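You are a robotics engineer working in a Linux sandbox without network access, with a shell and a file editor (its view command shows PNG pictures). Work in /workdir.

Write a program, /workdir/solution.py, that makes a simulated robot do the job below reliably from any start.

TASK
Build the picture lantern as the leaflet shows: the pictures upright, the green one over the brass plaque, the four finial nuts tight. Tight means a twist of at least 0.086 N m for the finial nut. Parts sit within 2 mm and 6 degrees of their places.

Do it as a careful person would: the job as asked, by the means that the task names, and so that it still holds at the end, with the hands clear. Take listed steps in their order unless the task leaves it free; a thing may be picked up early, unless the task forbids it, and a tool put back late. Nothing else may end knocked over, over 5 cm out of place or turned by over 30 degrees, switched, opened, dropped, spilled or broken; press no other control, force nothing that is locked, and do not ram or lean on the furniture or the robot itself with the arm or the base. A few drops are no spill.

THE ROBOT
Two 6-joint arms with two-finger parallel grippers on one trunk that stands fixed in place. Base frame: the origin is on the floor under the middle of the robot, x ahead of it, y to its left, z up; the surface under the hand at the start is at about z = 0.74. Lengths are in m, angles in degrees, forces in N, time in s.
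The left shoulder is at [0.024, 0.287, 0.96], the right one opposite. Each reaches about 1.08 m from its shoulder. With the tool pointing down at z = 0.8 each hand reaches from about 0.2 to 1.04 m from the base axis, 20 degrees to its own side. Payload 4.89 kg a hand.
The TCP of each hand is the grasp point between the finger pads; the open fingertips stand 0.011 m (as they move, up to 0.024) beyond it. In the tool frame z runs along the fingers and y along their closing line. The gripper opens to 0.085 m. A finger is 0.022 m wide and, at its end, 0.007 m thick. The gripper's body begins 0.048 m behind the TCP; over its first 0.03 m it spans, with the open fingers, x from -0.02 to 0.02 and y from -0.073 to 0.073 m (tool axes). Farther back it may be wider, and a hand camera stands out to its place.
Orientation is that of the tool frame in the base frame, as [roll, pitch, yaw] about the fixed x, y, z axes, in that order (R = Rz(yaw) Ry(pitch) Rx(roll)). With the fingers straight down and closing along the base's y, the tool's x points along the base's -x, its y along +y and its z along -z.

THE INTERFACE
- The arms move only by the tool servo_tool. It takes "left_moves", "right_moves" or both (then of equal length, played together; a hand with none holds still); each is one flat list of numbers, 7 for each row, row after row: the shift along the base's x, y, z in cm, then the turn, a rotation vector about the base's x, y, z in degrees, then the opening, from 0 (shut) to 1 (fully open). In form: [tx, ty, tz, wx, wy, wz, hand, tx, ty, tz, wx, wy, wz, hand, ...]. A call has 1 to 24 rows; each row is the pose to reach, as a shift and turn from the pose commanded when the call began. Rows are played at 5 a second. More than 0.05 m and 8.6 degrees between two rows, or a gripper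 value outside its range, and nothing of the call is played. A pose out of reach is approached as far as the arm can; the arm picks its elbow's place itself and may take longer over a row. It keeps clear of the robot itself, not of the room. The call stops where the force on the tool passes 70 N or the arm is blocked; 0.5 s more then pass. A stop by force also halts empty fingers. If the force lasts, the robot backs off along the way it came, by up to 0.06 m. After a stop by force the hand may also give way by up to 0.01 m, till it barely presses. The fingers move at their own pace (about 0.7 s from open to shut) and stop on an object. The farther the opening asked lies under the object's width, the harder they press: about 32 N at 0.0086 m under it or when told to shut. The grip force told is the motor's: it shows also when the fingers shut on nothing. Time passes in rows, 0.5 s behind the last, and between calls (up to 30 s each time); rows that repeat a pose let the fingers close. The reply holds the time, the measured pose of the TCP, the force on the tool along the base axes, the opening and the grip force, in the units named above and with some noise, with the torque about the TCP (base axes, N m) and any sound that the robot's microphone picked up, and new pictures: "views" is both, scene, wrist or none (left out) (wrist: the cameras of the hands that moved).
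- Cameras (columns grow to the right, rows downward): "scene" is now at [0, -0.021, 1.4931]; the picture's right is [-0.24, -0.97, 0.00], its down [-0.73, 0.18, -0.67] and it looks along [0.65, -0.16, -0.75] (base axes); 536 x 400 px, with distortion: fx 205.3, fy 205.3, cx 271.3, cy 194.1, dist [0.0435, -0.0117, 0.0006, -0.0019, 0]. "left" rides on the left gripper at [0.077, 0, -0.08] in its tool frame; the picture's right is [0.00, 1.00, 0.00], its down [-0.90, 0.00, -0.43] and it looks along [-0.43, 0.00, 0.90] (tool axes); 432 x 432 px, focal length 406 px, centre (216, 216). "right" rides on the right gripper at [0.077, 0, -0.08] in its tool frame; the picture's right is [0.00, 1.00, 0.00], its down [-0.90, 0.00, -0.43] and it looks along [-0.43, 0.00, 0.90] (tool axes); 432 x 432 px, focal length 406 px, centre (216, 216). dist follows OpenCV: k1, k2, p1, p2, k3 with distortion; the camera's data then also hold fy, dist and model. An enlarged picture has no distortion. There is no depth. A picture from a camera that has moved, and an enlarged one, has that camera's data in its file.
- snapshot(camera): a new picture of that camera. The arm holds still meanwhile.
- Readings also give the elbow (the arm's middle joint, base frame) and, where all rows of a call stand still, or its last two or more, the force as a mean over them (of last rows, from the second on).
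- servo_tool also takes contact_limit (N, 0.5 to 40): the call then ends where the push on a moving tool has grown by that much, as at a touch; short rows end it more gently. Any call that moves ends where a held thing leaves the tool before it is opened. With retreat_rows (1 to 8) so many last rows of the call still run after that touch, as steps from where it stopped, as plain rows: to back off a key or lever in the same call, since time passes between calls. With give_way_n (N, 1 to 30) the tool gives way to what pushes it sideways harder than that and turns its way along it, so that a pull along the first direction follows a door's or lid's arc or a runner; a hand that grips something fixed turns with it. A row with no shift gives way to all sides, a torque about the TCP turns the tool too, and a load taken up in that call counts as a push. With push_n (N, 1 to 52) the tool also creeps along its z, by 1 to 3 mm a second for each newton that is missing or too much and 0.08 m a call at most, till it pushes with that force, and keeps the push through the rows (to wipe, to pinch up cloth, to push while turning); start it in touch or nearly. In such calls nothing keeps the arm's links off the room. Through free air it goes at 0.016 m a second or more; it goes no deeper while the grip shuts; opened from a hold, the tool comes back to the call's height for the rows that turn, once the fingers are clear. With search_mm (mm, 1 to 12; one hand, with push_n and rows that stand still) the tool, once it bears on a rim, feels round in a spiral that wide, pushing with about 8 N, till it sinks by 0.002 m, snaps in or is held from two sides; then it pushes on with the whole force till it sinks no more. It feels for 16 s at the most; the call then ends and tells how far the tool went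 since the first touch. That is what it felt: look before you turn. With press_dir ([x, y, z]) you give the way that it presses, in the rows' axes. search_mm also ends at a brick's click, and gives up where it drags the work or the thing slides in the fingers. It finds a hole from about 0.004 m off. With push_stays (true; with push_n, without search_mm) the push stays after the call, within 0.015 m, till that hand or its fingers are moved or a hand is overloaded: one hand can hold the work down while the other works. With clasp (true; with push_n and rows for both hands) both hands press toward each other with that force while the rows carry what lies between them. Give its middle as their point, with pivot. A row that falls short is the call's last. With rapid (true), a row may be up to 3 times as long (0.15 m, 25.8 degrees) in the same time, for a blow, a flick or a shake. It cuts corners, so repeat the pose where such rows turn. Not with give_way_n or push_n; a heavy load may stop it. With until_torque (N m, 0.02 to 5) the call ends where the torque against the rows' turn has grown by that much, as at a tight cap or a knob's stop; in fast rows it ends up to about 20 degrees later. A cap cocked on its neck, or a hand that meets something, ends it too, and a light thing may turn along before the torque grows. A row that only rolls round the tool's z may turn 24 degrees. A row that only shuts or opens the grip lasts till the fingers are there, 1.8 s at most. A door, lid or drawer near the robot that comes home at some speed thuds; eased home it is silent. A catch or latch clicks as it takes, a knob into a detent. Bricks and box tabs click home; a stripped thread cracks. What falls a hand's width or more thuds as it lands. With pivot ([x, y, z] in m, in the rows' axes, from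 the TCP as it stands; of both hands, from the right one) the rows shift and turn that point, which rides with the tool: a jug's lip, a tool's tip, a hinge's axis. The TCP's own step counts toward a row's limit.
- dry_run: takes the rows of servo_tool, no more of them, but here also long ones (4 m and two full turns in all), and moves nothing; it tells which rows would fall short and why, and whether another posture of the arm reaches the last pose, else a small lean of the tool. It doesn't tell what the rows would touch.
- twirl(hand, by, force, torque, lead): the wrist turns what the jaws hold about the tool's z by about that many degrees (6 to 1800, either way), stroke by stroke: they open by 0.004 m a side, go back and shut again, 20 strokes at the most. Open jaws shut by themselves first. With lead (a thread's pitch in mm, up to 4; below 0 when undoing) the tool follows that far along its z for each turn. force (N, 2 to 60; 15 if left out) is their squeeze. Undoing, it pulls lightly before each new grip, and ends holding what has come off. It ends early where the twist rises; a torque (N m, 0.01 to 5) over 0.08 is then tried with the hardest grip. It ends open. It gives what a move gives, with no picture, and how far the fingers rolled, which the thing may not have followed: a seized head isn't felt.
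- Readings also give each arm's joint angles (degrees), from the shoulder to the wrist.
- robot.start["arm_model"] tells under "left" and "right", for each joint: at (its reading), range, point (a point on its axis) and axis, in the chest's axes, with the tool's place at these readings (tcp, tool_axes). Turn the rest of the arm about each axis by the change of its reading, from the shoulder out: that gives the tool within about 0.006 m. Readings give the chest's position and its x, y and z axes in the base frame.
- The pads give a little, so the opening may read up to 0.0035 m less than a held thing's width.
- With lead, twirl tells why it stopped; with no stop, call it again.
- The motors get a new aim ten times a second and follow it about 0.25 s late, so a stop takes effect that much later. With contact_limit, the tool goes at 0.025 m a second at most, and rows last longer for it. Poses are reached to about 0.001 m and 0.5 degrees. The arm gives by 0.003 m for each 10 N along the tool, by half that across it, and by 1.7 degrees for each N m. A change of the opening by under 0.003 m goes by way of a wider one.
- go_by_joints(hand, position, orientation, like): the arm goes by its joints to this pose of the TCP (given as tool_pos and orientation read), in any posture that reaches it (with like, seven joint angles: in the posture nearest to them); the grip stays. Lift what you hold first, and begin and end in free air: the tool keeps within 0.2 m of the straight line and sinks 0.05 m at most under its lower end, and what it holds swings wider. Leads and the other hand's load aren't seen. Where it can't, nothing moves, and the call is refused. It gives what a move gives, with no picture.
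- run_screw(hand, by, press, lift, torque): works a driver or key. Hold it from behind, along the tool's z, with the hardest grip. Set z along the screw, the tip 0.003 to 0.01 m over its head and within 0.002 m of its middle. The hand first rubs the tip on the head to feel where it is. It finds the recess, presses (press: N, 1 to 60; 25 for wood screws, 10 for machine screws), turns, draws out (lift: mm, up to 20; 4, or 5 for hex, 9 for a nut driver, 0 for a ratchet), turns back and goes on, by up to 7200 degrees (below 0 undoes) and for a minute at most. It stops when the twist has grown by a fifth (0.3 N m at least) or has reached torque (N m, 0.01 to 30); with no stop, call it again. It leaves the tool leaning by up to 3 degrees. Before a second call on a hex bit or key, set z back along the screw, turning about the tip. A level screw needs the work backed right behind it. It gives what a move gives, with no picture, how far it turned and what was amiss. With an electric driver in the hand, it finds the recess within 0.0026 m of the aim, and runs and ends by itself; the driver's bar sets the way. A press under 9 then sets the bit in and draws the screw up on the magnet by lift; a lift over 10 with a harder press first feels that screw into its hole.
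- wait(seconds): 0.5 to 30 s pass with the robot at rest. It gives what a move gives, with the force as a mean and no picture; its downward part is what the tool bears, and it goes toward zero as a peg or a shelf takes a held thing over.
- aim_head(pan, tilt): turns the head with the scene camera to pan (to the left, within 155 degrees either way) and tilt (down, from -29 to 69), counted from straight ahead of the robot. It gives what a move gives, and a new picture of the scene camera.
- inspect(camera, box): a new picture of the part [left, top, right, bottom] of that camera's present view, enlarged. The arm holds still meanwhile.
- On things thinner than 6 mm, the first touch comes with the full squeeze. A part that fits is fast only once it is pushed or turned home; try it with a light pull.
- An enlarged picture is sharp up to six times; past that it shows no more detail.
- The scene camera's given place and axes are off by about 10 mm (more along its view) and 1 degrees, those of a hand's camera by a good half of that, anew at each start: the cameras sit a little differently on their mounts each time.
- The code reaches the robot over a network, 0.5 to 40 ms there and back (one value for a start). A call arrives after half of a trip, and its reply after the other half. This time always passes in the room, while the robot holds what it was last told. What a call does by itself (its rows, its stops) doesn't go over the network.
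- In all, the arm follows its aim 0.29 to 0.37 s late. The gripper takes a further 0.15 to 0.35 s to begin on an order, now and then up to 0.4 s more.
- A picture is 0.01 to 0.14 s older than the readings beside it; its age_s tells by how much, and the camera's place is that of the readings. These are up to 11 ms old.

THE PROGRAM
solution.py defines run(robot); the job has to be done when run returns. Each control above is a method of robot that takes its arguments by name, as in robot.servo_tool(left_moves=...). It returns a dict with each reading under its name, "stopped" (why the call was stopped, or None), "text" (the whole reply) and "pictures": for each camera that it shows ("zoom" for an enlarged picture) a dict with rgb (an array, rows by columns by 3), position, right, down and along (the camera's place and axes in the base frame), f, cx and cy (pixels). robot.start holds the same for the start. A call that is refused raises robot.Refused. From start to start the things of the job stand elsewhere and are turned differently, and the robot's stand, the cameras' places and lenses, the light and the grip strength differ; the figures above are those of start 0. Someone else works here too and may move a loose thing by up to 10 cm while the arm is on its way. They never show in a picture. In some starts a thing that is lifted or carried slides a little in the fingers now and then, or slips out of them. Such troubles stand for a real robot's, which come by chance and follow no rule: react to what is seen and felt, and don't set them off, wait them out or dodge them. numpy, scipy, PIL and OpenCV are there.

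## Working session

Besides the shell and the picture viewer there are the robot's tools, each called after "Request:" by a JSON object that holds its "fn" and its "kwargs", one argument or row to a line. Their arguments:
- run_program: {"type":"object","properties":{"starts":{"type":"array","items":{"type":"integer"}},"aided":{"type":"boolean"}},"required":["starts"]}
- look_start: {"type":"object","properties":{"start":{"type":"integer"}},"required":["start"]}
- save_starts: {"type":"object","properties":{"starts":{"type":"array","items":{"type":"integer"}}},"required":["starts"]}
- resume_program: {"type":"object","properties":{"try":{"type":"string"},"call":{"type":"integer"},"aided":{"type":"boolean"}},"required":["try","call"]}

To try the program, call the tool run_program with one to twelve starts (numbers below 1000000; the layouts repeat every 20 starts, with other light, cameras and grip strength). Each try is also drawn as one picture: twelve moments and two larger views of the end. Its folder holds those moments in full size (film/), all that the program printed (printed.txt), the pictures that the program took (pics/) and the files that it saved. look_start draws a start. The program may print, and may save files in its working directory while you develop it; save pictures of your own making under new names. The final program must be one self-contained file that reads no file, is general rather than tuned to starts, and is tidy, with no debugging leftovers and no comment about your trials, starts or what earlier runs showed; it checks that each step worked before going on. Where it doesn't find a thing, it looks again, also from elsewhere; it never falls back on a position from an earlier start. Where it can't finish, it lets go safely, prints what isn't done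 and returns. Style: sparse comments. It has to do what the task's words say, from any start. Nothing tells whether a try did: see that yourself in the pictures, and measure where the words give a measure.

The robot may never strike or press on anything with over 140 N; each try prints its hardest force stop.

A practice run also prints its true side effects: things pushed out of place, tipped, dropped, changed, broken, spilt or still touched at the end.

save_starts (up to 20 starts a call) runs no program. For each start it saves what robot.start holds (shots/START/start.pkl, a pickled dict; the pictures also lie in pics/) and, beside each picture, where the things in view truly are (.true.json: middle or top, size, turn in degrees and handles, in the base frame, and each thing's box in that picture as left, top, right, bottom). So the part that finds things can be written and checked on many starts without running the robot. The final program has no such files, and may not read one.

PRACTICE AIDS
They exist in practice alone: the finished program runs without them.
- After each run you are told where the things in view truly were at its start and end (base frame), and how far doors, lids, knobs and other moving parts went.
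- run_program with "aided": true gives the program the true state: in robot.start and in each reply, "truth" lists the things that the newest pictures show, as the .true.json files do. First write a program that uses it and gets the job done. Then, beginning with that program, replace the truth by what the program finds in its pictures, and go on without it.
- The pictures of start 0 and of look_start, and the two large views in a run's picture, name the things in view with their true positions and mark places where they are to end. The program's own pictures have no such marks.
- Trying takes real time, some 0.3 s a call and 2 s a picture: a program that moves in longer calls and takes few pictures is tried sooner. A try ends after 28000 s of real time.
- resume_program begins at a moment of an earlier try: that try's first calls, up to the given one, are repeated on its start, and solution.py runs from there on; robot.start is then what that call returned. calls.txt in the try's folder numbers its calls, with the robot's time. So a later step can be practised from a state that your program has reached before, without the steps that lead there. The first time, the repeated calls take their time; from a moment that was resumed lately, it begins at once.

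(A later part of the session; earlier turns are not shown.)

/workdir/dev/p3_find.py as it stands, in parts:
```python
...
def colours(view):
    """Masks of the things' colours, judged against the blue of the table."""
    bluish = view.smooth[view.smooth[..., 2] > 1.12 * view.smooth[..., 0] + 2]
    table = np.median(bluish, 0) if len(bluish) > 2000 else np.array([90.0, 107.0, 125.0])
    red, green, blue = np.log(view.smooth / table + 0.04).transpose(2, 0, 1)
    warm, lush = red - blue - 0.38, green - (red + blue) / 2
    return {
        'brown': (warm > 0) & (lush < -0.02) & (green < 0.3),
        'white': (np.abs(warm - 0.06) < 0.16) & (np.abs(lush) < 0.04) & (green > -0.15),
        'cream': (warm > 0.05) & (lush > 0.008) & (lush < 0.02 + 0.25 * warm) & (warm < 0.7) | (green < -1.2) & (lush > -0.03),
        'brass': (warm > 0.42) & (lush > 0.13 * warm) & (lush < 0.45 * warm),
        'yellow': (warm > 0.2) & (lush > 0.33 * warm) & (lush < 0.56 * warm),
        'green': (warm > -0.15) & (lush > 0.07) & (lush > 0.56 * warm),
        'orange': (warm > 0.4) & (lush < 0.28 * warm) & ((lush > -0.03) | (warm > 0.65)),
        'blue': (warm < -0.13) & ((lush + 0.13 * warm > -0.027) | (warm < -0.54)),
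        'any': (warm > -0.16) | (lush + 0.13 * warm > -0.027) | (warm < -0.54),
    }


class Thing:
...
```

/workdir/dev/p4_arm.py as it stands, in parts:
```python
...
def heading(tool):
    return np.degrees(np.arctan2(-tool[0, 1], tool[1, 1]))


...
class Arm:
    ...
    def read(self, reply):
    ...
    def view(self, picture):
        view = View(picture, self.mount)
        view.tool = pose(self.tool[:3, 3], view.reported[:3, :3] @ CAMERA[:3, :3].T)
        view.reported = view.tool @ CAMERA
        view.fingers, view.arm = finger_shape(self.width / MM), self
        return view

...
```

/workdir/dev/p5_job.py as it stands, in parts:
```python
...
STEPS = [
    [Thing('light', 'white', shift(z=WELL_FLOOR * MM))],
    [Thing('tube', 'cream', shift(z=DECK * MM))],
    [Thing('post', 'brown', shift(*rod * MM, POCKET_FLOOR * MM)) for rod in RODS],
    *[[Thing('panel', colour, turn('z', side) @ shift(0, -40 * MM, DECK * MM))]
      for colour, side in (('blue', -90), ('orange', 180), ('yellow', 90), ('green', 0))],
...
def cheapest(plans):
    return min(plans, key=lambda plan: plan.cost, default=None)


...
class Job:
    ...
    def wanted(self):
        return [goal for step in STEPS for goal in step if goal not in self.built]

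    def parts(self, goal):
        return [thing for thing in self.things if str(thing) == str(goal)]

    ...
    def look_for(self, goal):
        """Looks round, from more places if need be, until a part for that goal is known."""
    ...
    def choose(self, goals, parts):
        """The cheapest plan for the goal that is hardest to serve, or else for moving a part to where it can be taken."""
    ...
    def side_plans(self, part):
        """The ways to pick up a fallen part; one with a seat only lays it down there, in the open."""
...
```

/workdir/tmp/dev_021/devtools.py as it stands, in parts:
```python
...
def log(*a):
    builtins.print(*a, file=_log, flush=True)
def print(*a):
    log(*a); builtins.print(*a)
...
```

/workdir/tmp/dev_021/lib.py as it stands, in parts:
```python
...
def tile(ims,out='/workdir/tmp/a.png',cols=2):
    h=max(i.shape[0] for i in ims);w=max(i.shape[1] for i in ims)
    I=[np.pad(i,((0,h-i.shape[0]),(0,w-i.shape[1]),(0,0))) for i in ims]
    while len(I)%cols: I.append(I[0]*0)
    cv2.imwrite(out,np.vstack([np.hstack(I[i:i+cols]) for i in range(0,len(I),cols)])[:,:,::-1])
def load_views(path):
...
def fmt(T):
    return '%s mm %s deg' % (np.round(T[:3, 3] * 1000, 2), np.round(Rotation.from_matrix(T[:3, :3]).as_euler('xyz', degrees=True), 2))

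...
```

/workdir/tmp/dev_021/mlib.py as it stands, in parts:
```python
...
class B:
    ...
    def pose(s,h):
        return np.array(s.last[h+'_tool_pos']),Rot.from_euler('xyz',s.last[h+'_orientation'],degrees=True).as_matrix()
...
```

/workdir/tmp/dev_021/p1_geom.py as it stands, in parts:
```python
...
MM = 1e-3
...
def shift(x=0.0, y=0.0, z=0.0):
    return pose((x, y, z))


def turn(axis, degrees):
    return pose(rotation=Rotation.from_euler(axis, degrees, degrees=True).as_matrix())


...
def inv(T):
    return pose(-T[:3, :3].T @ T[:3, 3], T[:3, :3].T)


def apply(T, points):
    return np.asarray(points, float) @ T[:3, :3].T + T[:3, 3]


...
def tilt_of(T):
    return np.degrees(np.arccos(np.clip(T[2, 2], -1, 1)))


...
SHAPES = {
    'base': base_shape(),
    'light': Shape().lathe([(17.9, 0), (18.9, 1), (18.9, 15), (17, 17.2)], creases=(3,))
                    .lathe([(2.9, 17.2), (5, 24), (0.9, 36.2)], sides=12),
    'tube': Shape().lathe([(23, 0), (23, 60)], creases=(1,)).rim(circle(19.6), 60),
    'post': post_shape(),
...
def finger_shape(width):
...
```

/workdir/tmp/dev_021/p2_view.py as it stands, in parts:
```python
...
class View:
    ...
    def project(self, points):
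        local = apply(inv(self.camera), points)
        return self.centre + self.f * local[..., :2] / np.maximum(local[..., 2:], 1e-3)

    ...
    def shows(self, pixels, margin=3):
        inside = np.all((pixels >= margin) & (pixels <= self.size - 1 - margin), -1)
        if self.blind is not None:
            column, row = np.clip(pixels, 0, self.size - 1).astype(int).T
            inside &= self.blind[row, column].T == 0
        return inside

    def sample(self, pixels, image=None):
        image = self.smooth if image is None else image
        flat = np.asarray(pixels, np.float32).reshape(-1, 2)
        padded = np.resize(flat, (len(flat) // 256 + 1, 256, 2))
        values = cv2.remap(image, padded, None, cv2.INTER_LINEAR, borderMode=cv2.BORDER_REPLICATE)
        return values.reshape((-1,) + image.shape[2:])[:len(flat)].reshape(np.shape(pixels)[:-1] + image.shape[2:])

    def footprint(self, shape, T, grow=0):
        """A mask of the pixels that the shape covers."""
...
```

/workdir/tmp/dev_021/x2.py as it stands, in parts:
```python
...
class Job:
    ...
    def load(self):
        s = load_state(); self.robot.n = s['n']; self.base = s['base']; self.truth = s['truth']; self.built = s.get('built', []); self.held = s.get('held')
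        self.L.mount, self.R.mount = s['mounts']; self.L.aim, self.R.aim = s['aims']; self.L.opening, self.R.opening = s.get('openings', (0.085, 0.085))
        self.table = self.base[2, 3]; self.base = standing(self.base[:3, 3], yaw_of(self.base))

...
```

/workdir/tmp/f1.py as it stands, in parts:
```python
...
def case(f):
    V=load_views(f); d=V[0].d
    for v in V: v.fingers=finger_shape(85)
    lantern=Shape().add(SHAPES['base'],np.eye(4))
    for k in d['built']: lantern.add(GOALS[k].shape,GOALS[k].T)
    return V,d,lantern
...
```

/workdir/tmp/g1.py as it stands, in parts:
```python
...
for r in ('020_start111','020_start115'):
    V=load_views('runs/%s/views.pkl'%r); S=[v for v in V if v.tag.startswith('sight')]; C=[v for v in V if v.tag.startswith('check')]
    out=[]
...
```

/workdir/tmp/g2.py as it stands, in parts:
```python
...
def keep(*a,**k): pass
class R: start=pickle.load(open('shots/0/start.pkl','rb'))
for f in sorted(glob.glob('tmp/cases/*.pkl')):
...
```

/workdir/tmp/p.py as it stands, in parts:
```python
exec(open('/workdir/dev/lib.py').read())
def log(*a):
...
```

```bash
cd /workdir && for s in 132 133 134 135; do echo "== $s"; grep -E "DROP|!!|SIDE|examine|upright|gripped|PLAN|Stopped" runs/022_start$s/log.txt | awk '/DROP /{c=9} /!!/{c=(c>3?c:3)} c>0{print; c--}' | cut -c1-200; done
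```

```text
== 132
DROP post 0.107 call 155
!! LOST post call 167
   examine post tilt 90 [ 0.791 -0.193  0.758] 0.73 -> 0.73 [ 790.27 -236.69  749.29] mm [ 90.04   0.76 179.35] deg
PLAN post  right cost 0.25 headings -31 10 lean 0 call 196 372.3
   gripped 0.0181 [-0.11  0.01  0.29] [ 0.22  0.11 -0.26] mm [-0.15 -0.16 -0.18] deg
SIDE post right cost 1.33 heading 89 tilt 1 hold [ -0.  -16.9  21. ] mm [-90. -90.   0.] deg call 219
   gripped 0.0179 [-0.02  0.14  0.1 ] [-0.39 -0.51 -0.11] mm [-0.29 -0.03 -0.16] deg
PLAN post  left cost 4.08 headings 90 10 lean 14 call 230 453.7
   gripped 0.0181 [ 0.53 -0.02  0.05] [ 0.53 -0.14 -0.1 ] mm [ 0.23 -0.14  0.16] deg
DROP yellow panel 0.091 call 312
!! LOST yellow panel call 323
   examine yellow panel tilt 91 [0.839 0.291 0.745] 0.86 -> 0.75 [840.19 332.26 743.65] mm [89.31  4.18 -1.88] deg
SIDE yellow panel left cost 7.40 heading 88 tilt 4 hold [ 0.   14.77 33.5 ] mm [ 90. -90.   0.] deg call 352
   gripped 0.0688 [ 0.41 -0.09  1.76] [-0.01  0.25 -0.89] mm [ 0.03 -0.09  0.23] deg
PLAN yellow panel  right cost 7.56 headings -0 10 lean 0 call 362 717.8
   gripped 0.0036 [0.12 0.02 0.11] [ 0.54 -0.13 -0.12] mm [-0.02 -0.1  -0.13] deg
PLAN green panel  left cost 3.79 headings -1 -80 lean 0 call 387 768.9
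   gripped 0.0035 [ 0.09 -0.06  0.2 ] [0.16 0.16 0.38] mm [-0.06 -0.01  0.01] deg
DROP nut 0.088 call 468
!! LOST nut call 479
   examine nut tilt 0 [0.55  0.193 0.752] 0.44 -> 0.82 [557.55 191.79 748.89] mm [ 89.35  -4.46 -93.07] deg
      upright 0.2 [549.73 192.16 739.67] mm [ -0.    -0.   139.75] deg
PLAN nut  left cost 2.56 headings 16 10 lean 0 call 508 1154.5
   gripped 0.0173 [ 0.03 -0.02  0.14] [-0.19  0.37 -0.12] mm [-0.1   0.1  -0.08] deg
PLAN nut  left cost 5.84 headings -29 10 lean 0 call 532 1351.1
   gripped 0.0173 [-0.08  0.12 -0.01] [ 0.1  -0.06 -0.28] mm [-0.2  -0.1   0.05] deg
SIDE nut left cost 2.19 heading -3 tilt 1 hold [ 0.  16.9 -4. ] mm [ 90. -90.   0.] deg call 559
== 133
DROP post 0.101 call 186
!! LOST post call 198
   examine post tilt 98 [ 0.689 -0.152  0.756] 0.61 -> 0.61 [ 657.01 -123.9   761.14] mm [ -97.89   -0.55 -132.18] deg
SIDE post right cost 2.27 heading -42 tilt 8 hold [ 0.  16.9 21. ] mm [ 90. -90.   0.] deg call 227
   gripped 0.0179 [ 0.12 -0.35  0.11] [0.19 0.   0.2 ] mm [-0.15  0.16  0.02] deg
PLAN post  left cost 4.44 headings 90 -26 lean 14 call 237 482.4
   gripped 0.0179 [-0.54  0.01  0.02] [-0.   -0.27 -0.57] mm [ 0.06 -0.21 -0.1 ] deg
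PLAN blue panel  left cost 3.28 headings -8 -26 lean 0 call 265 541.2
   gripped 0.0038 [ 0.06 -0.19  0.13] [-0.18 -0.22  0.06] mm [ 0.07 -0.   -0.08] deg
DROP green panel 0.074 call 342
!! LOST green panel call 355
   examine green panel tilt 2 [0.719 0.352 0.787] 0.72 -> 0.83 [719.18 348.32 744.74] mm [-3.66 -0.05 -8.12] deg
      upright 0.82 [719.05 348.1  744.78] mm [  3.73  -0.   171.87] deg
PLAN green panel  left cost 5.42 headings -8 64 lean 14 call 384 777.4
   gripped 0.0037 [ 0.03 -0.57  0.04] [-0.11 -0.19  0.41] mm [-0.1  -0.14 -0.03] deg
PLAN roof  right cost 0.45 headings 38 -26 lean 0 call 409 830.2
   gripped 0.0178 [-0.37 -0.16  4.53] [-0.32 -0.29 -2.44] mm [ 0.2   0.1  -0.05] deg
PLAN nut  left cost 2.64 headings 2 -26 lean 0 call 439 884.2
DROP nut 0.09 call 452
!! LOST nut call 464
!! travel left None [ -6.21  15.9  -24.72] mm [-1.41  3.71 -6.09] deg to [284.11 395.25 923.82] mm [180.  15. 125.] deg call 488
!! travel left None [ -6.05  16.02 -24.76] mm [-1.41  3.71 -6.09] deg to [284.11 395.25 923.82] mm [180.  15. 125.] deg call 490
!! travel left None [ -6.05  16.02 -24.76] mm [-1.41  3.71 -6.09] deg to [284.11 395.25 923.82] mm [180.  15. 125.] deg call 492
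   examine nut tilt 54 [0.341 0.314 0.753] 0.53 -> 0.85 [327.82 314.54 748.52] mm [89.9  -4.76 90.43] deg
PLAN nut  left cost 2.66 headings -6 -26 lean 0 call 497 1001.8
   gripped 0.0176 [-0.18  0.02  0.09] [-0.05  0.29 -0.29] mm [-0.1   0.2  -0.07] deg
PLAN nut  left cost 2.68 headings -7 -26 lean 0 call 521 1208.5
!! LOST nut call 527
   examine nut tilt 0 [0.631 0.347 0.752] 0.69 -> 0.81 [630.9  346.4  739.86] mm [ -0.62   0.22 102.24] deg
      upright 0.8 [630.82 346.43 739.83] mm [  0.    -0.   -59.24] deg
!! travel left None [-28.9   16.11   4.39] mm [ -2.98  -0.27 -10.81] deg to [278.14 395.55 923.06] mm [180.  15. 125.] deg call 557
!! travel left None [-27.38  15.48   4.09] mm [ -3.01  -0.18 -10.92] deg to [278.14 395.55 923.06] mm [180.  15. 125.] deg call 559
!! travel left None [-27.38  15.48   4.09] mm [ -3.01  -0.18 -10.92] deg to [278.14 395.55 923.06] mm [180.  15. 125.] deg call 561
   examine nut tilt 0 [0.335 0.314 0.752] 0.4 -> 0.8 [327.67 314.6  748.93] mm [89.43 -2.45 89.96] deg
      upright 0.25 [336.79 315.08 739.44] mm [ 0.   -0.   14.59] deg
== 134
DROP post 0.053 call 141
!! LOST post call 153
   examine post tilt 113 [ 0.81  -0.142  0.771] 0.53 -> 0.68 [822.54 -96.16 749.04] mm [89.7  -0.9  -7.74] deg
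PLAN post  right cost 0.74 headings 70 39 lean 0 call 182 360.9
   gripped 0.0182 [ 0.18 -0.11 -0.29] [-0.22 -0.34 -0.1 ] mm [-0.09 -0.14  0.12] deg
PLAN post  right cost 0.49 headings -18 40 lean 0 call 208 417.4
!! LOST post call 210
   examine post tilt 0 [ 0.745 -0.166  0.792] 0.55 -> 0.76 [ 744.92 -166.96  835.66] mm [179.96   0.04  52.75] deg
      upright 0.73 [ 744.97 -167.09  747.76] mm [ -0.07  -0.11 -37.19] deg
!! not seated 0.0810457777677589
PLAN yellow panel  left cost 3.53 headings 7 -51 lean 0 call 357 737.6
   gripped 0.0036 [0.07 0.1  0.02] [-0.31 -0.13 -0.07] mm [0.05 0.   0.12] deg
DROP yellow panel 0.082 call 369
!! LOST yellow panel call 381
   examine yellow panel tilt 107 [0.627 0.383 0.755] 0.81 -> 0.71 [631.69 344.2  766.98] mm [ 107.73    0.09 -172.19] deg
SIDE yellow panel left cost 1.88 heading -82 tilt 3 hold [ 0.    8.76 18.65] mm [ -0. -75.  90.] deg call 410
   gripped 0.0688 [-0.02  0.1  -0.02] [-0.07 -0.42 -0.34] mm [ 0.07  0.06 -0.12] deg
PLAN yellow panel  right cost 8.76 headings -0 -51 lean 0 call 422 878.5
   gripped 0.0036 [-0.2   0.37  0.39] [ 0.24  0.02 -0.49] mm [-0.32 -0.25 -0.04] deg
PLAN green panel  left cost 3.41 headings 7 39 lean 0 call 448 932.3
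   gripped 0.0038 [-0.02  0.03 -0.14] [-0.2   0.27 -0.  ] mm [-0.17  0.1  -0.15] deg
DROP nut 0.109 call 578
!! LOST nut call 594
   examine nut tilt 0 [0.686 0.105 0.753] 0.65 -> 0.76 [685.19 105.16 740.3 ] mm [   0.39    0.34 -165.07] deg
      upright 0.76 [685.1  105.23 740.32] mm [   0.      0.   -166.57] deg
PLAN nut  left cost 5.91 headings -56 39 lean 14 call 623 1748.0
   gripped 0.0176 [-0.06 -0.19  0.08] [-0.07  0.62 -0.14] mm [ 0.14  0.1  -0.25] deg
== 135
DROP post 0.086 call 156
!! LOST post call 168
   examine post tilt 85 [ 0.718 -0.145  0.755] 0.74 -> 0.68 [ 687.43 -176.36  749.09] mm [ 84.77   2.98 135.29] deg
PLAN post  right cost 0.14 headings 25 2 lean 0 call 197 381.4
   gripped 0.018 [ 0.02 -0.12  0.13] [-0.2   0.17 -0.3 ] mm [0.24 0.02 0.02] deg
SIDE post right cost 1.05 heading 45 tilt 6 hold [ 0.  16.9 33.5] mm [90. 90.  0.] deg call 220
   gripped 0.0183 [-0.16 -0.08  0.14] [ 0.23 -0.2  -0.32] mm [-0.28  0.01  0.07] deg
PLAN post  left cost 5.04 headings 90 2 lean 14 call 230 456.7
   gripped 0.018 [0.08 0.03 0.05] [-0.16 -0.12 -0.27] mm [-0.06  0.02 -0.03] deg
DROP blue panel 0.067 call 268
!! LOST blue panel call 280
   examine blue panel tilt 5 [0.706 0.373 0.786] 0.58 -> 0.68 [705.16 370.52 744.88] mm [   4.16    0.01 -177.18] deg
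      upright 0.68 [705.14 370.53 744.92] mm [   4.16    0.   -177.18] deg
PLAN blue panel  left cost 4.77 headings 3 2 lean 14 call 309 607.1
   gripped 0.0036 [-0.12  0.18 -0.19] [-0.56 -0.15  0.08] mm [-0.11 -0.04  0.01] deg
!! travel left stopped in row 12 (left hand): the held thing left the tool; the commanded pose is now the measured one [ 1.51  0.91 -0.42] mm [ 0.11  0.24 -0.02] deg to [695.2  197.44 963.46] mm [ 179
!! LOST blue panel call 330
   examine blue panel tilt 163 [0.593 0.151 0.782] 0.3 -> 0.13 [559.08 148.13 823.32] mm [155.58  -6.45  81.12] deg
   examine blue panel tilt 161 [0.582 0.145 0.79 ] 0.27 -> 0.14 [609.72 171.19 824.51] mm [-178.03    0.46   -9.45] deg
```

```bash
cd /workdir && grep -A32 "PLAN blue panel  left cost 4.77" runs/022_start135/log.txt | cut -c1-260; echo; grep -B22 -A14 "not seated" runs/022_start134/log.txt | cut -c1-220; cat > tmp/v4.py <<'E'
exec(open('/workdir/dev/lib.py').read())
V=[v for v in load_views('runs/022_start135/views.pkl') if v.tag in('survey','examine') and v.d['n']>330]
print([(v.tag[0],v.d['n']) for v in V])
W=[V[k] for k in (1,2,5,6)]+[v for v in V if v.tag=='examine'][:2]
ims=[]
for v in W: ims.append(v.rgb.astype(np.uint8))
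for v in W: ims.append(np.uint8(255*colours(v)['blue'])[...,None].repeat(3,2))
tile([cv2.resize(i,(300,300),interpolation=cv2.INTER_AREA) for i in ims],cols=6)
E
python3 tmp/v4.py
```

```text
PLAN blue panel  left cost 4.77 headings 3 2 lean 14 call 309 607.1
   spot blue panel [ 0.08  0.03 -0.02] mm [ 0.02 -0.    0.04] deg 0.94 136
   settle [0.15] miss [-0.067  0.13   0.104] angle 0.11
   spot blue panel [-0.78 -0.08 -0.07] mm [ 0.05 -0.    0.03] deg 0.83 155
   gripped 0.0036 [-0.12  0.18 -0.19] [-0.56 -0.15  0.08] mm [-0.11 -0.04  0.01] deg
   [319] servo_tool: heard: thud | stopped in row 12 (left hand): the held thing left the tool; the commanded pose is now the measured one
!! travel left stopped in row 12 (left hand): the held thing left the tool; the commanded pose is now the measured one [ 1.51  0.91 -0.42] mm [ 0.11  0.24 -0.02] deg to [695.2  197.44 963.46] mm [ 179.99   14.04 -178.12] deg call 319
   base by left [-0.17 -0.03 -0.23] mm [-0.04  0.07  0.1 ] deg 0.68 1469 fine [-0.1   0.   -0.06] mm [ 0.01 -0.01 -0.07] deg 0.73 213
   base by right [-1.24  0.32 -0.99] mm [-0.06  0.04  0.17] deg 0.73 1627 fine [ 0.04 -0.16  0.1 ] mm [-0.    0.   -0.07] deg 0.76 247
   placed [0.   0.23 1.06] mm [ 0.01 -0.09 -0.05] deg 0.17 111
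   face left 41.87614663139975 15 + -15 -10 0
   base by left [ 0.1  -0.06 -0.12] mm [-0.03  0.04  0.05] deg 0.64 1144 fine [-0.05 -0.06 -0.02] mm [ 0.   -0.01 -0.07] deg 0.65 166
   base by right [-0.95  0.37 -0.97] mm [-0.05  0.05  0.15] deg 0.72 1633 fine [ 0.02 -0.15  0.09] mm [-0.    0.   -0.06] deg 0.75 247
   placed [0.11 0.78 1.5 ] mm [-0.03 -0.02 -0.43] deg 0.16 153
   base by left [ 0.22  0.09 -0.48] mm [ 0.04 -0.06  0.02] deg 0.65 1382 fine [-0.01  0.09  0.01] mm [ 0.   -0.    0.07] deg 0.62 246
   base by right [-1.04  0.46 -0.96] mm [-0.05  0.06  0.17] deg 0.73 1628 fine [ 0.04 -0.15  0.1 ] mm [-0.    0.   -0.05] deg 0.78 248
   placed [0.74 1.25 6.32] mm [-0.81  0.33 -2.87] deg 0.16 212
!! LOST blue panel call 330
TRUTH base [0.699, 0.158, 0.799] y-88 t0; tube [0.7, 0.159, 0.79] y-163 t0; post [0.738, 0.199, 0.8] y2 t0; post [0.658, 0.197, 0.8] y-87 t0; post [0.661, 0.117, 0.8] y-178 t180; post [0.741, 0.12, 0.8] y2 t0; green panel [0.708, 0.318, 0.786] y3 t2; yellow pa
find lantern [0.08, 0.09, 0.09, 0.09, 0.65, 0.65, 0.65, 0.65, 0.06, 0.07, 0.07, 0.07, 0.26, 0.27, 0.26, 0.27, 0.65]
STOCK 11 base [699.64 157.76 739.85] mm [  0.     0.   -88.15] deg leaflet 0.73 [1.025 0.15 ]; roof 0.69 [ 0.496 -0.007]; rack 0.59 [0.706 0.345]; yellow panel 0.66 [0.703 0.421]; green panel 0.62 [0.708 0.314]; orange panel 0.65 [0.71  0.267]; board 0.80 [ 0.
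   examine blue panel tilt 163 [0.593 0.151 0.782] 0.3 -> 0.13 [559.08 148.13 823.32] mm [155.58  -6.45  81.12] deg
   examine blue panel tilt 161 [0.582 0.145 0.79 ] 0.27 -> 0.14 [609.72 171.19 824.51] mm [-178.03    0.46   -9.45] deg
find lantern [0.09, 0.09, 0.11, 0.09, 0.64, 0.64, 0.64, 0.64, 0.18, 0.19, 0.19, 0.19, 0.3, 0.3, 0.27, 0.3, 0.64]
STOCK 11 base [699.47 158.05 739.85] mm [  0.    0.  -88.1] deg leaflet 0.73 [1.025 0.153]; roof 0.70 [ 0.496 -0.007]; rack 0.60 [0.706 0.345]; yellow panel 0.73 [0.703 0.422]; green panel 0.62 [0.708 0.314]; orange panel 0.67 [0.71  0.267]; board 0.80 [ 0.768
   examine blue panel tilt 172 [0.593 0.149 0.815] 0.27 -> 0.11 [560.85 152.21 814.85] mm [-149.67  -11.51 -100.12] deg
   examine blue panel tilt 178 [0.595 0.144 0.781] 0.35 -> 0.14 [605.95 183.92 738.98] mm [-38.29   2.91 168.28] deg
Stopped: no blue panel was found.
TRUTH base [0.699, 0.158, 0.799] y-88 t0; tube [0.7, 0.159, 0.79] y-163 t0; post [0.738, 0.199, 0.8] y2 t0; post [0.658, 0.197, 0.8] y-87 t0; post [0.661, 0.117, 0.8] y-178 t180; post [0.741, 0.12, 0.8] y2 t0; green panel [0.708, 0.318, 0.786] y3 t2; yellow pa
Not done: blue panel, orange panel, yellow panel, green panel, roof, nut, nut, nut, nut

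   base by right [-0.14 -0.63 -0.35] mm [-0.03 -0.08  0.13] deg 0.72 1196 fine [ 0.05  0.16 -0.02] mm [-0.01 -0.   -0.03] deg 0.76 163
   held change [-0.42  0.16  1.23] mm [ 0.11  0.47 -0.27] deg 0.68 274
   settle [0.38] miss [ 0.344 -0.168 -0.402] angle 0.23
   [322] servo_tool: stopped in row 14 (left hand): touch
   touch [-0.68  0.35  1.18] mm [0.11 0.3  0.  ] deg [0.  0.1 0.9]
   wiggled [-0.69 -0.16  1.18] mm [0.11 0.2  0.  ] deg [ 1.2  0.4 -0.4]
   base by left [-0.15 -0.14 -0.48] mm [-0.09 -0.03  0.1 ] deg 0.81 1410 fine [0.09 0.07 0.08] mm [-0.    0.01 -0.05] deg 0.77 205
   base by right [-0.28 -0.5  -0.13] mm [ 0.01 -0.05  0.22] deg 0.61 1546 fine [ 0.23  0.21 -0.05] mm [-0.01 -0.    0.02] deg 0.68 235
   placed [0.19 0.83 0.17] mm [ 0.42 -0.07  0.06] deg 0.95 137
== saved built7 at call 328 time 685.6
PLAN orange panel  left cost 3.41 headings 7 39 lean 0 call 328 685.6
   spot orange panel [ 0.54 -0.86 -0.03] mm [-0.13 -0.   -0.14] deg 0.92 134
   settle [0.23] miss [-0.104 -0.2   -0.007] angle 0.21
   spot orange panel [-0.11  0.18 -0.13] mm [ 0.12  0.   -0.1 ] deg 0.87 159
   gripped 0.0036 [ 0.06 -0.1  -0.03] [-0.06  0.47 -0.38] mm [ 0.17 -0.1  -0.08] deg
   base by left [-0.2  -0.18 -0.42] mm [ 0.03  0.07 -0.13] deg 0.75 929 fine [ 0.02  0.15 -0.  ] mm [-0.01 -0.01  0.06] deg 0.9 143
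   base by right [-0.75 -0.62  0.3 ] mm [-0.    0.06  0.21] deg 0.66 1109 fine [ 0.07  0.08 -0.05] mm [-0.01 -0.   -0.03] deg 0.7 155
   held change [-1.07 -0.37  0.33] mm [0.15 0.7  0.6 ] deg 0.73 203
   settle [0.06] miss [ 0.048  0.027 -0.132] angle 0.22
   [342] servo_tool: stopped in row 3 (left hand): touch
   touch [ 0.53  0.72 81.15] mm [ 0.4  -0.04 -0.06] deg [0.4 0.2 1.4]
   wiggled [ 0.6   0.63 81.05] mm [ 0.3  -0.14 -0.06] deg [-0.2  0.8 -0.6]
!! not seated 0.0810457777677589
   base by left [-0.   -0.01 -0.3 ] mm [-0.    0.06 -0.02] deg 0.79 942 fine [ 0.03  0.18 -0.01] mm [-0.   -0.01  0.05] deg 0.9 145
   base by right [-0.39 -0.65  0.19] mm [-0.01  0.04  0.25] deg 0.66 1108 fine [ 0.05  0.15 -0.03] mm [-0.01 -0.   -0.01] deg 0.7 155
   held change [ 0.07 -0.08  0.18] mm [-0.03  0.01  0.04] deg 0.71 203
   settle [0.57, 0.09] miss [0.075 0.046 0.191] angle 0.37
   [352] servo_tool: stopped in row 15 (left hand): touch
   touch [-0.77 -0.09  0.53] mm [ 0.04  0.46 -0.06] deg [-0.5  0.3  1.2]
   face left 38.100349065495955 15 + -15 0 0
   base by left [-0.39 -0.14  0.39] mm [-0.04  0.07 -0.  ] deg 0.71 1429 fine [ 0.32  0.08 -0.2 ] mm [ 0.01 -0.01  0.04] deg 0.78 232
   base by right [-1.17 -0.91  0.58] mm [-0.02  0.12  0.28] deg 0.57 1639 fine [ 0.4   0.21 -0.1 ] mm [-0.01 -0.   -0.04] deg 0.53 232
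   placed [ 0.33  0.16 -0.12] mm [-0.16  0.13 -0.77] deg 0.99 112
== saved built8 at call 357 time 737.6
PLAN yellow panel  left cost 3.53 headings 7 -51 lean 0 call 357 737.6
   spot yellow panel [ 0.57 -1.11 -0.01] mm [ 1.18 -0.    0.13] deg 0.95 134
   settle [0.31] miss [-0.049 -0.309  0.42 ] angle 0.27
[('s', 337), ('s', 339), ('s', 341), ('s', 343), ('s', 346), ('s', 348), ('s', 350), ('s', 352), ('e', 355), ('e', 357), ('e', 359), ('e', 361), ('e', 363), ('e', 365), ('s', 369), ('s', 371), ('s', 373), ('s', 375), ('s', 377), ('s', 380), ('s', 382), ('s', 384), ('s', 386), ('s', 388), ('e', 391), ('e', 393), ('e', 395), ('e', 397), ('e', 399), ('e', 401)]
```

View /workdir/tmp/a.png

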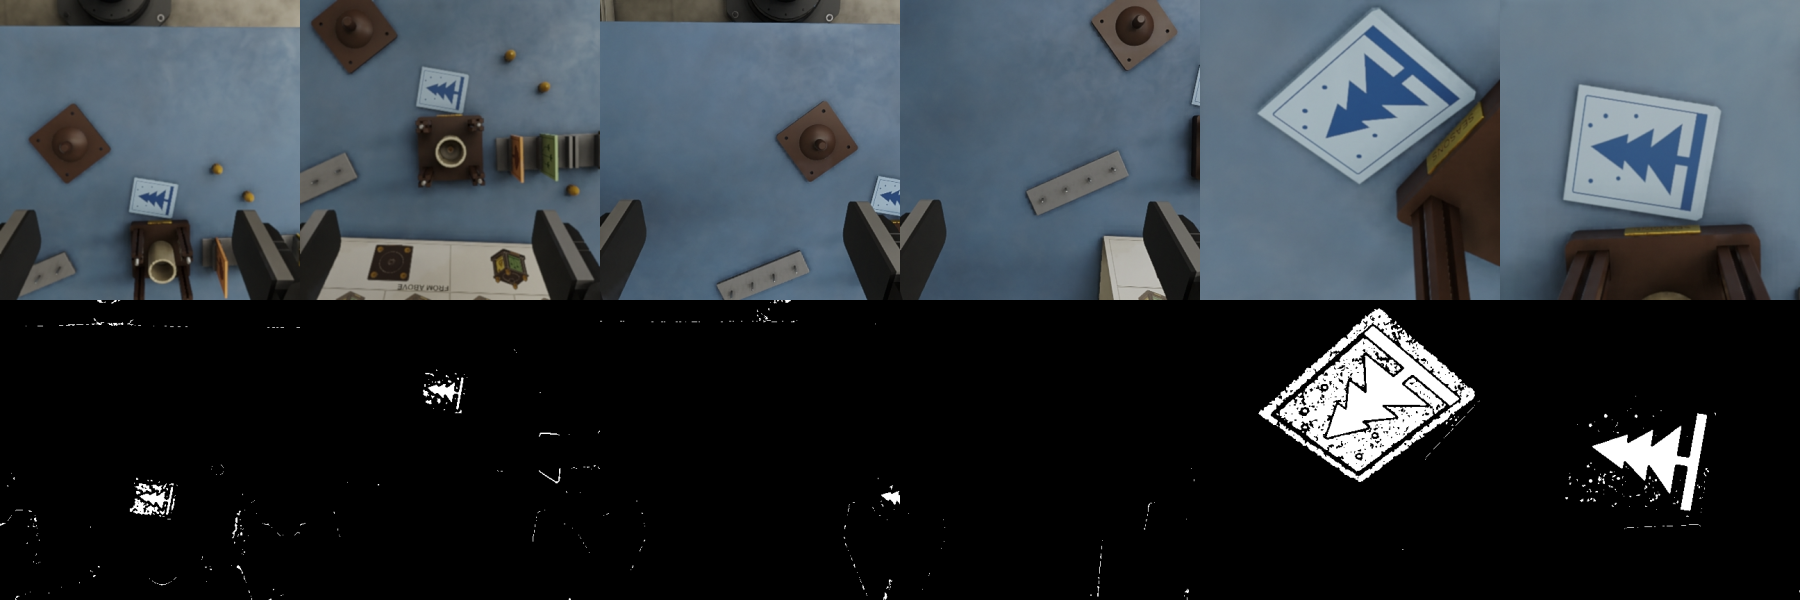

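```bash
cd /workdir && cat > tmp/v5.py <<'E'
import sys
__name__='x'
exec(open('/workdir/tmp/f1.py').read())
def feats(view):
    bluish = view.smooth[view.smooth[..., 2] > 1.12 * view.smooth[..., 0] + 2]
    table = np.median(bluish, 0) if len(bluish) > 2000 else np.array([90.0, 107.0, 125.0])
    red, green, blue = np.log(view.smooth / table + 0.04).transpose(2, 0, 1)
    return np.dstack([red - blue - 0.38, green - (red + blue) / 2, green]).astype(np.float32)
def stat(V,T,name,known=()):
    for v in V:
        pts=apply(T,np.array([[x,0,z] for x in (-32.5,32.5) for z in range(5,80,4)]+[[x,0,z] for x in range(-28,29,4) for z in (3,80.5)])*MM)
        if v.shows(v.project(pts)).mean()<0.9: continue
        F=feats(v); f=v.sample(v.project(pts),F)
        b=F[(v.smooth[...,2]>1.2*v.smooth[...,0])&(v.footprint(SHAPES['panel'],T,6)==0)&(v.footprint(finger_shape(85),v.tool,8)==0)]
        print(name,v.tag,'pale',np.median(f,0),'table 1/50/99.5%',np.percentile(b,[1,50,99.5],axis=0).T.ravel())
V=[v for v in load_views('runs/022_start135/views.pkl') if v.tag in('survey','examine') and v.d['n']>330][:11]
mid=shift(z=-0.0415)
stat(V,pose((0.599,0.144,0.744))@turn('z',-9)@turn('x',90)@mid,'135')
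V,d,l=case('tmp/cases/129_06.pkl'); stat(V,pose((0.326,0.126,0.744))@turn('z',-65)@turn('x',90)@mid,'129')
V,d,l=case('tmp/cases/123_06.pkl'); stat(V,pose((0.689,-0.014,0.764))@turn('z',d['mine'][0]['yaw'])@turn('x',90)@mid,'123')
E
python3 tmp/v5.py
```

```text
135 survey pale [-0.263  0.005  0.344] table 1/50/99.5% [-0.486 -0.378 -0.281 -0.014  0.001  0.026 -0.668  0.041  0.248]
135 survey pale [-0.224 -0.002  0.474] table 1/50/99.5% [-0.476 -0.378 -0.26  -0.023 -0.002  0.021 -0.628  0.037  0.34 ]
135 examine pale [-0.209  0.005  0.448] table 1/50/99.5% [-0.474 -0.386 -0.332 -0.013  0.001  0.019 -0.442  0.036  0.123]
135 examine pale [-0.24  -0.     0.375] table 1/50/99.5% [-0.508 -0.385 -0.322 -0.014  0.001  0.021 -0.772  0.036  0.141]
135 examine pale [-0.247 -0.     0.325] table 1/50/99.5% [-0.494 -0.387 -0.35  -0.019 -0.     0.015 -0.743  0.033  0.102]
129 tour pale [-0.196  0.006  0.461] table 1/50/99.5% [-0.484 -0.379 -0.282 -0.023 -0.     0.027 -0.536  0.04   0.195]
129 close pale [-0.174  0.004  0.454] table 1/50/99.5% [-0.444 -0.375 -0.316 -0.012  0.001  0.016 -0.194  0.025  0.183]
129 close pale [-0.204  0.01   0.397] table 1/50/99.5% [-0.462 -0.38  -0.297 -0.007  0.004  0.026 -0.222  0.029  0.131]
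129 close pale [-0.207  0.011  0.398] table 1/50/99.5% [-0.462 -0.38  -0.333 -0.007  0.007  0.024 -0.283  0.017  0.147]
123 tour pale [-0.245  0.003  0.246] table 1/50/99.5% [-0.509 -0.376 -0.278 -0.015  0.002  0.021 -0.695  0.04   0.259]
123 tour pale [-0.224  0.006  0.355] table 1/50/99.5% [-0.487 -0.379 -0.28  -0.015  0.003  0.024 -0.669  0.037  0.276]
123 tour pale [-0.229  0.007  0.4  ] table 1/50/99.5% [-0.476 -0.374 -0.294 -0.02   0.001  0.022 -0.636  0.041  0.237]
123 tour pale [-0.202  0.003  0.495] table 1/50/99.5% [-0.473 -0.374 -0.279 -0.025 -0.001  0.022 -0.742  0.039  0.296]
123 close pale [-0.192  0.004  0.569] table 1/50/99.5% [-0.482 -0.387 -0.254 -0.058 -0.005  0.021 -1.063 -0.009  0.309]
123 close pale [-0.178  0.019  0.535] table 1/50/99.5% [-0.439 -0.346 -0.269 -0.013  0.014  0.033 -0.732  0.046  0.251]
123 close pale [-0.145  0.044  0.531] table 1/50/99.5% [-0.419 -0.304 -0.245 -0.011  0.043  0.06  -1.614  0.098  0.262]
```

```bash
cd /workdir && python3 - <<'E'
p='dev/p3_find.py'; s=open(p).read()
s=s.replace("""        'blue': (warm < -0.13) & ((lush + 0.13 * warm > -0.027) | (warm < -0.54)),""","""        'blue': (warm < -0.13) & ((lush + 0.13 * warm > -0.027) | (warm < -0.54) | (green + 1.5 * warm > -0.16)),""")
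open(p,'w').write(s)
E
cat > tmp/h1.py <<'E'
# replays look_for offline: h1.py run statefile from-call goal-index
exec(open('/workdir/dev/lib.py').read())
def log(*a):
    if 'examine' in a[0] or 'upright' in a[0]: print(*a)
def keep(*a,**k): pass
def report_stock(j): print('stock',len(j.things))
GOALS=[g for st in STEPS for g in st]
class R: start=pickle.load(open('shots/0/start.pkl','rb'))
run,state,n0=sys.argv[1:4]; s=pickle.load(open('runs/%s/state_%s.pkl'%(run,state),'rb'))
job=Job(R); job.base,job.table,job.built=s['base'],s['table'],[GOALS[i] for i in s['built']]
job.things=[Thing(*t) for t in s['things']]
for a,m in zip(job.arms,s['mounts']): a.mount=m; a.side_room=0.78
V=[v for v in load_views('runs/%s/views.pkl'%run) if v.d['n']>int(n0)]
for v in V: v.arm=job.arms[v.d['arm']=='right']; v.fingers=finger_shape(85)
S=[v for v in V if v.tag=='survey']; tours=iter([S[:8],S[8:18]]); job.tour=lambda stops: next(tours); job.face=lambda *a:None
E=iter([v for v in V if v.tag=='examine'])
for a in job.arms: a.look=lambda *a: next(E)
goal=job.wanted()[0]; job.things=[t for t in job.things if str(t)!=str(goal) or goal.kind!='panel']
job.look_for(goal)
def say(p): return '%s%s cost %.1f heading %.0f tilt %.0f hold %s'%('RELAY '*(p.goal is None and p.seat is not None),p.arm.name,p.cost,heading(p.part.T@p.hold),180-tilt_of(p.part.T@p.hold),fmt(p.hold))
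for part in job.parts(goal):
    p=job.choose([goal],[part]) or cheapest(job.side_plans(part)); print(part,part.middle,round(tilt_of(part.T)),say(p) if p else 'NO PLAN')
E
ls runs/022_start135; python3 tmp/h1.py 022_start135 built6 330
```

```text
calls.txt
film
film.png
log.txt
pics
printed.txt
solution.py
state_built1.pkl
state_built2.pkl
state_built3.pkl
state_built4.pkl
state_built5.pkl
state_built6.pkl
state_lost197.pkl
state_lost309.pkl
state_ready.pkl
views.pkl
stock 11
   examine blue panel tilt 90 [0.599 0.144 0.742] 0.82 -> 0.68 [605.82 185.01 740.9 ] mm [89.28  0.02 -9.63] deg
blue panel [0.599 0.144 0.742] 89 NO PLAN
```

```bash
cd /workdir && cat > tmp/v6.py <<'E'
__name__='x'
exec(open('/workdir/tmp/f1.py').read())
for f in sorted(glob.glob('tmp/cases/*.pkl')):
    d=pickle.load(open(f,'rb')); d=d[0] if isinstance(d,list) else d
    if d['mode']=='A': continue
    B=inv(d['base'])
    print(f[-10:-4],d['mode'],d['part'][0],'built',len(d['built']),[(np.round(apply(B,m['centre'])*1000).tolist(),m['tilt']) for m in d['mine']])
E
python3 tmp/v6.py | sort -k3,3 -k2,2; grep -h -A3 "held thing left" runs/0{17,18,19,20,21}_*/log.txt | cut -c1-200 | head -20
```

```text
128_00 B light built 0 [([113.0, 191.0, 18.0], 0)]
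127_12 B nut built 6 [([-265.0, 38.0, 12.0], 0)]
128_12 B nut built 0 [([205.0, -52.0, 9.0], 90)]
130_12 B nut built 10 [([-77.0, 86.0, 12.0], 0)]
131_12 B nut built 10 [([177.0, -8.0, 9.0], 90)]
123_12 C nut built 0 [([53.0, 74.0, 9.0], 90)]
127_11 C nut built 6 [([39.0, 44.0, 137.0], 0)]
130_11 C nut built 10 [([40.0, 40.0, 127.0], 0)]
131_13 C nut built 10 [([-39.0, -40.0, 127.0], 0)]
123_07 B panel built 0 [([125.0, 39.0, 26.0], 90)]
125_08 B panel built 0 [([-215.0, 101.0, 43.0], 23)]
127_07 B panel built 6 [([-72.0, 46.0, 40.0], 17)]
128_07 B panel built 0 [([58.0, -92.0, 14.0], 78)]
129_06 B panel built 0 [([-247.0, 23.0, 2.0], 90)]
129_07 B panel built 0 [([11.0, 99.0, 12.0], 75)]
123_06 C panel built 0 [([-1.0, 0.0, 22.0], 90)]
123_02 B post built 0 [([-235.0, -103.0, 9.0], 90)]
125_02 B post built 0 [([125.0, 49.0, 44.0], 0)]
126_03 B post built 0 [([148.0, 119.0, 44.0], 0)]
129_02 B post built 0 [([96.0, -111.0, 15.0], 90)]
123_03 C post built 0 [([-32.0, 104.0, 9.0], 90)]
123_04 C post built 0 [([-97.0, -17.0, 9.0], 90)]
123_10 C roof built 0 [([-1.0, 0.0, 44.0], 0)]
127_10 C roof built 6 [([2.0, 2.0, 139.0], 0)]
131_10 C roof built 10 [([273.0, 80.0, 20.0], 0)]
129_01 C tube built 0 [([1.0, -1.0, 50.0], 0)]
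   [81] servo_tool: heard: thud | stopped in row 10 (left hand): the held thing left the tool; the commanded pose is now the measured one
!! travel left stopped in row 10 (left hand): the held thing left the tool; the commanded pose is now the measured one [-10.49   2.64  -0.22] mm [-0.   -0.2   1.28] deg to [696.67  -6.51 932.8 ] mm [ 
!! LOST tube call 81
TRUTH base [0.695, -0.007, 0.799] y-75 t0; light [0.696, -0.007, 0.774] y-11 t0; tube [0.805, 0.076, 0.77] y-121 t0; post [0.819, -0.134, 0.792] y-71 t0; post [0.834, -0.176, 0.792] y-71 t0; post [0.8
find lantern [0.12, 0.77, 0.11, 0.25, 0.77]
--
   [309] servo_tool: stopped in row 3 (right hand): the held thing left the tool; the commanded pose is now the measured one
!! travel right stopped in row 3 (right hand): the held thing left the tool; the commanded pose is now the measured one [275.31 -74.26  67.03] mm [ 0.12 -0.21  3.19] deg to [619.93  -0.2  920.4 ] mm [
DROP roof C 0.2 from [ 0.462 -0.237  0.807]
   LANDED [([0.463, -0.236, 0.76], 38.0, 0)]
PLAN nut left
```

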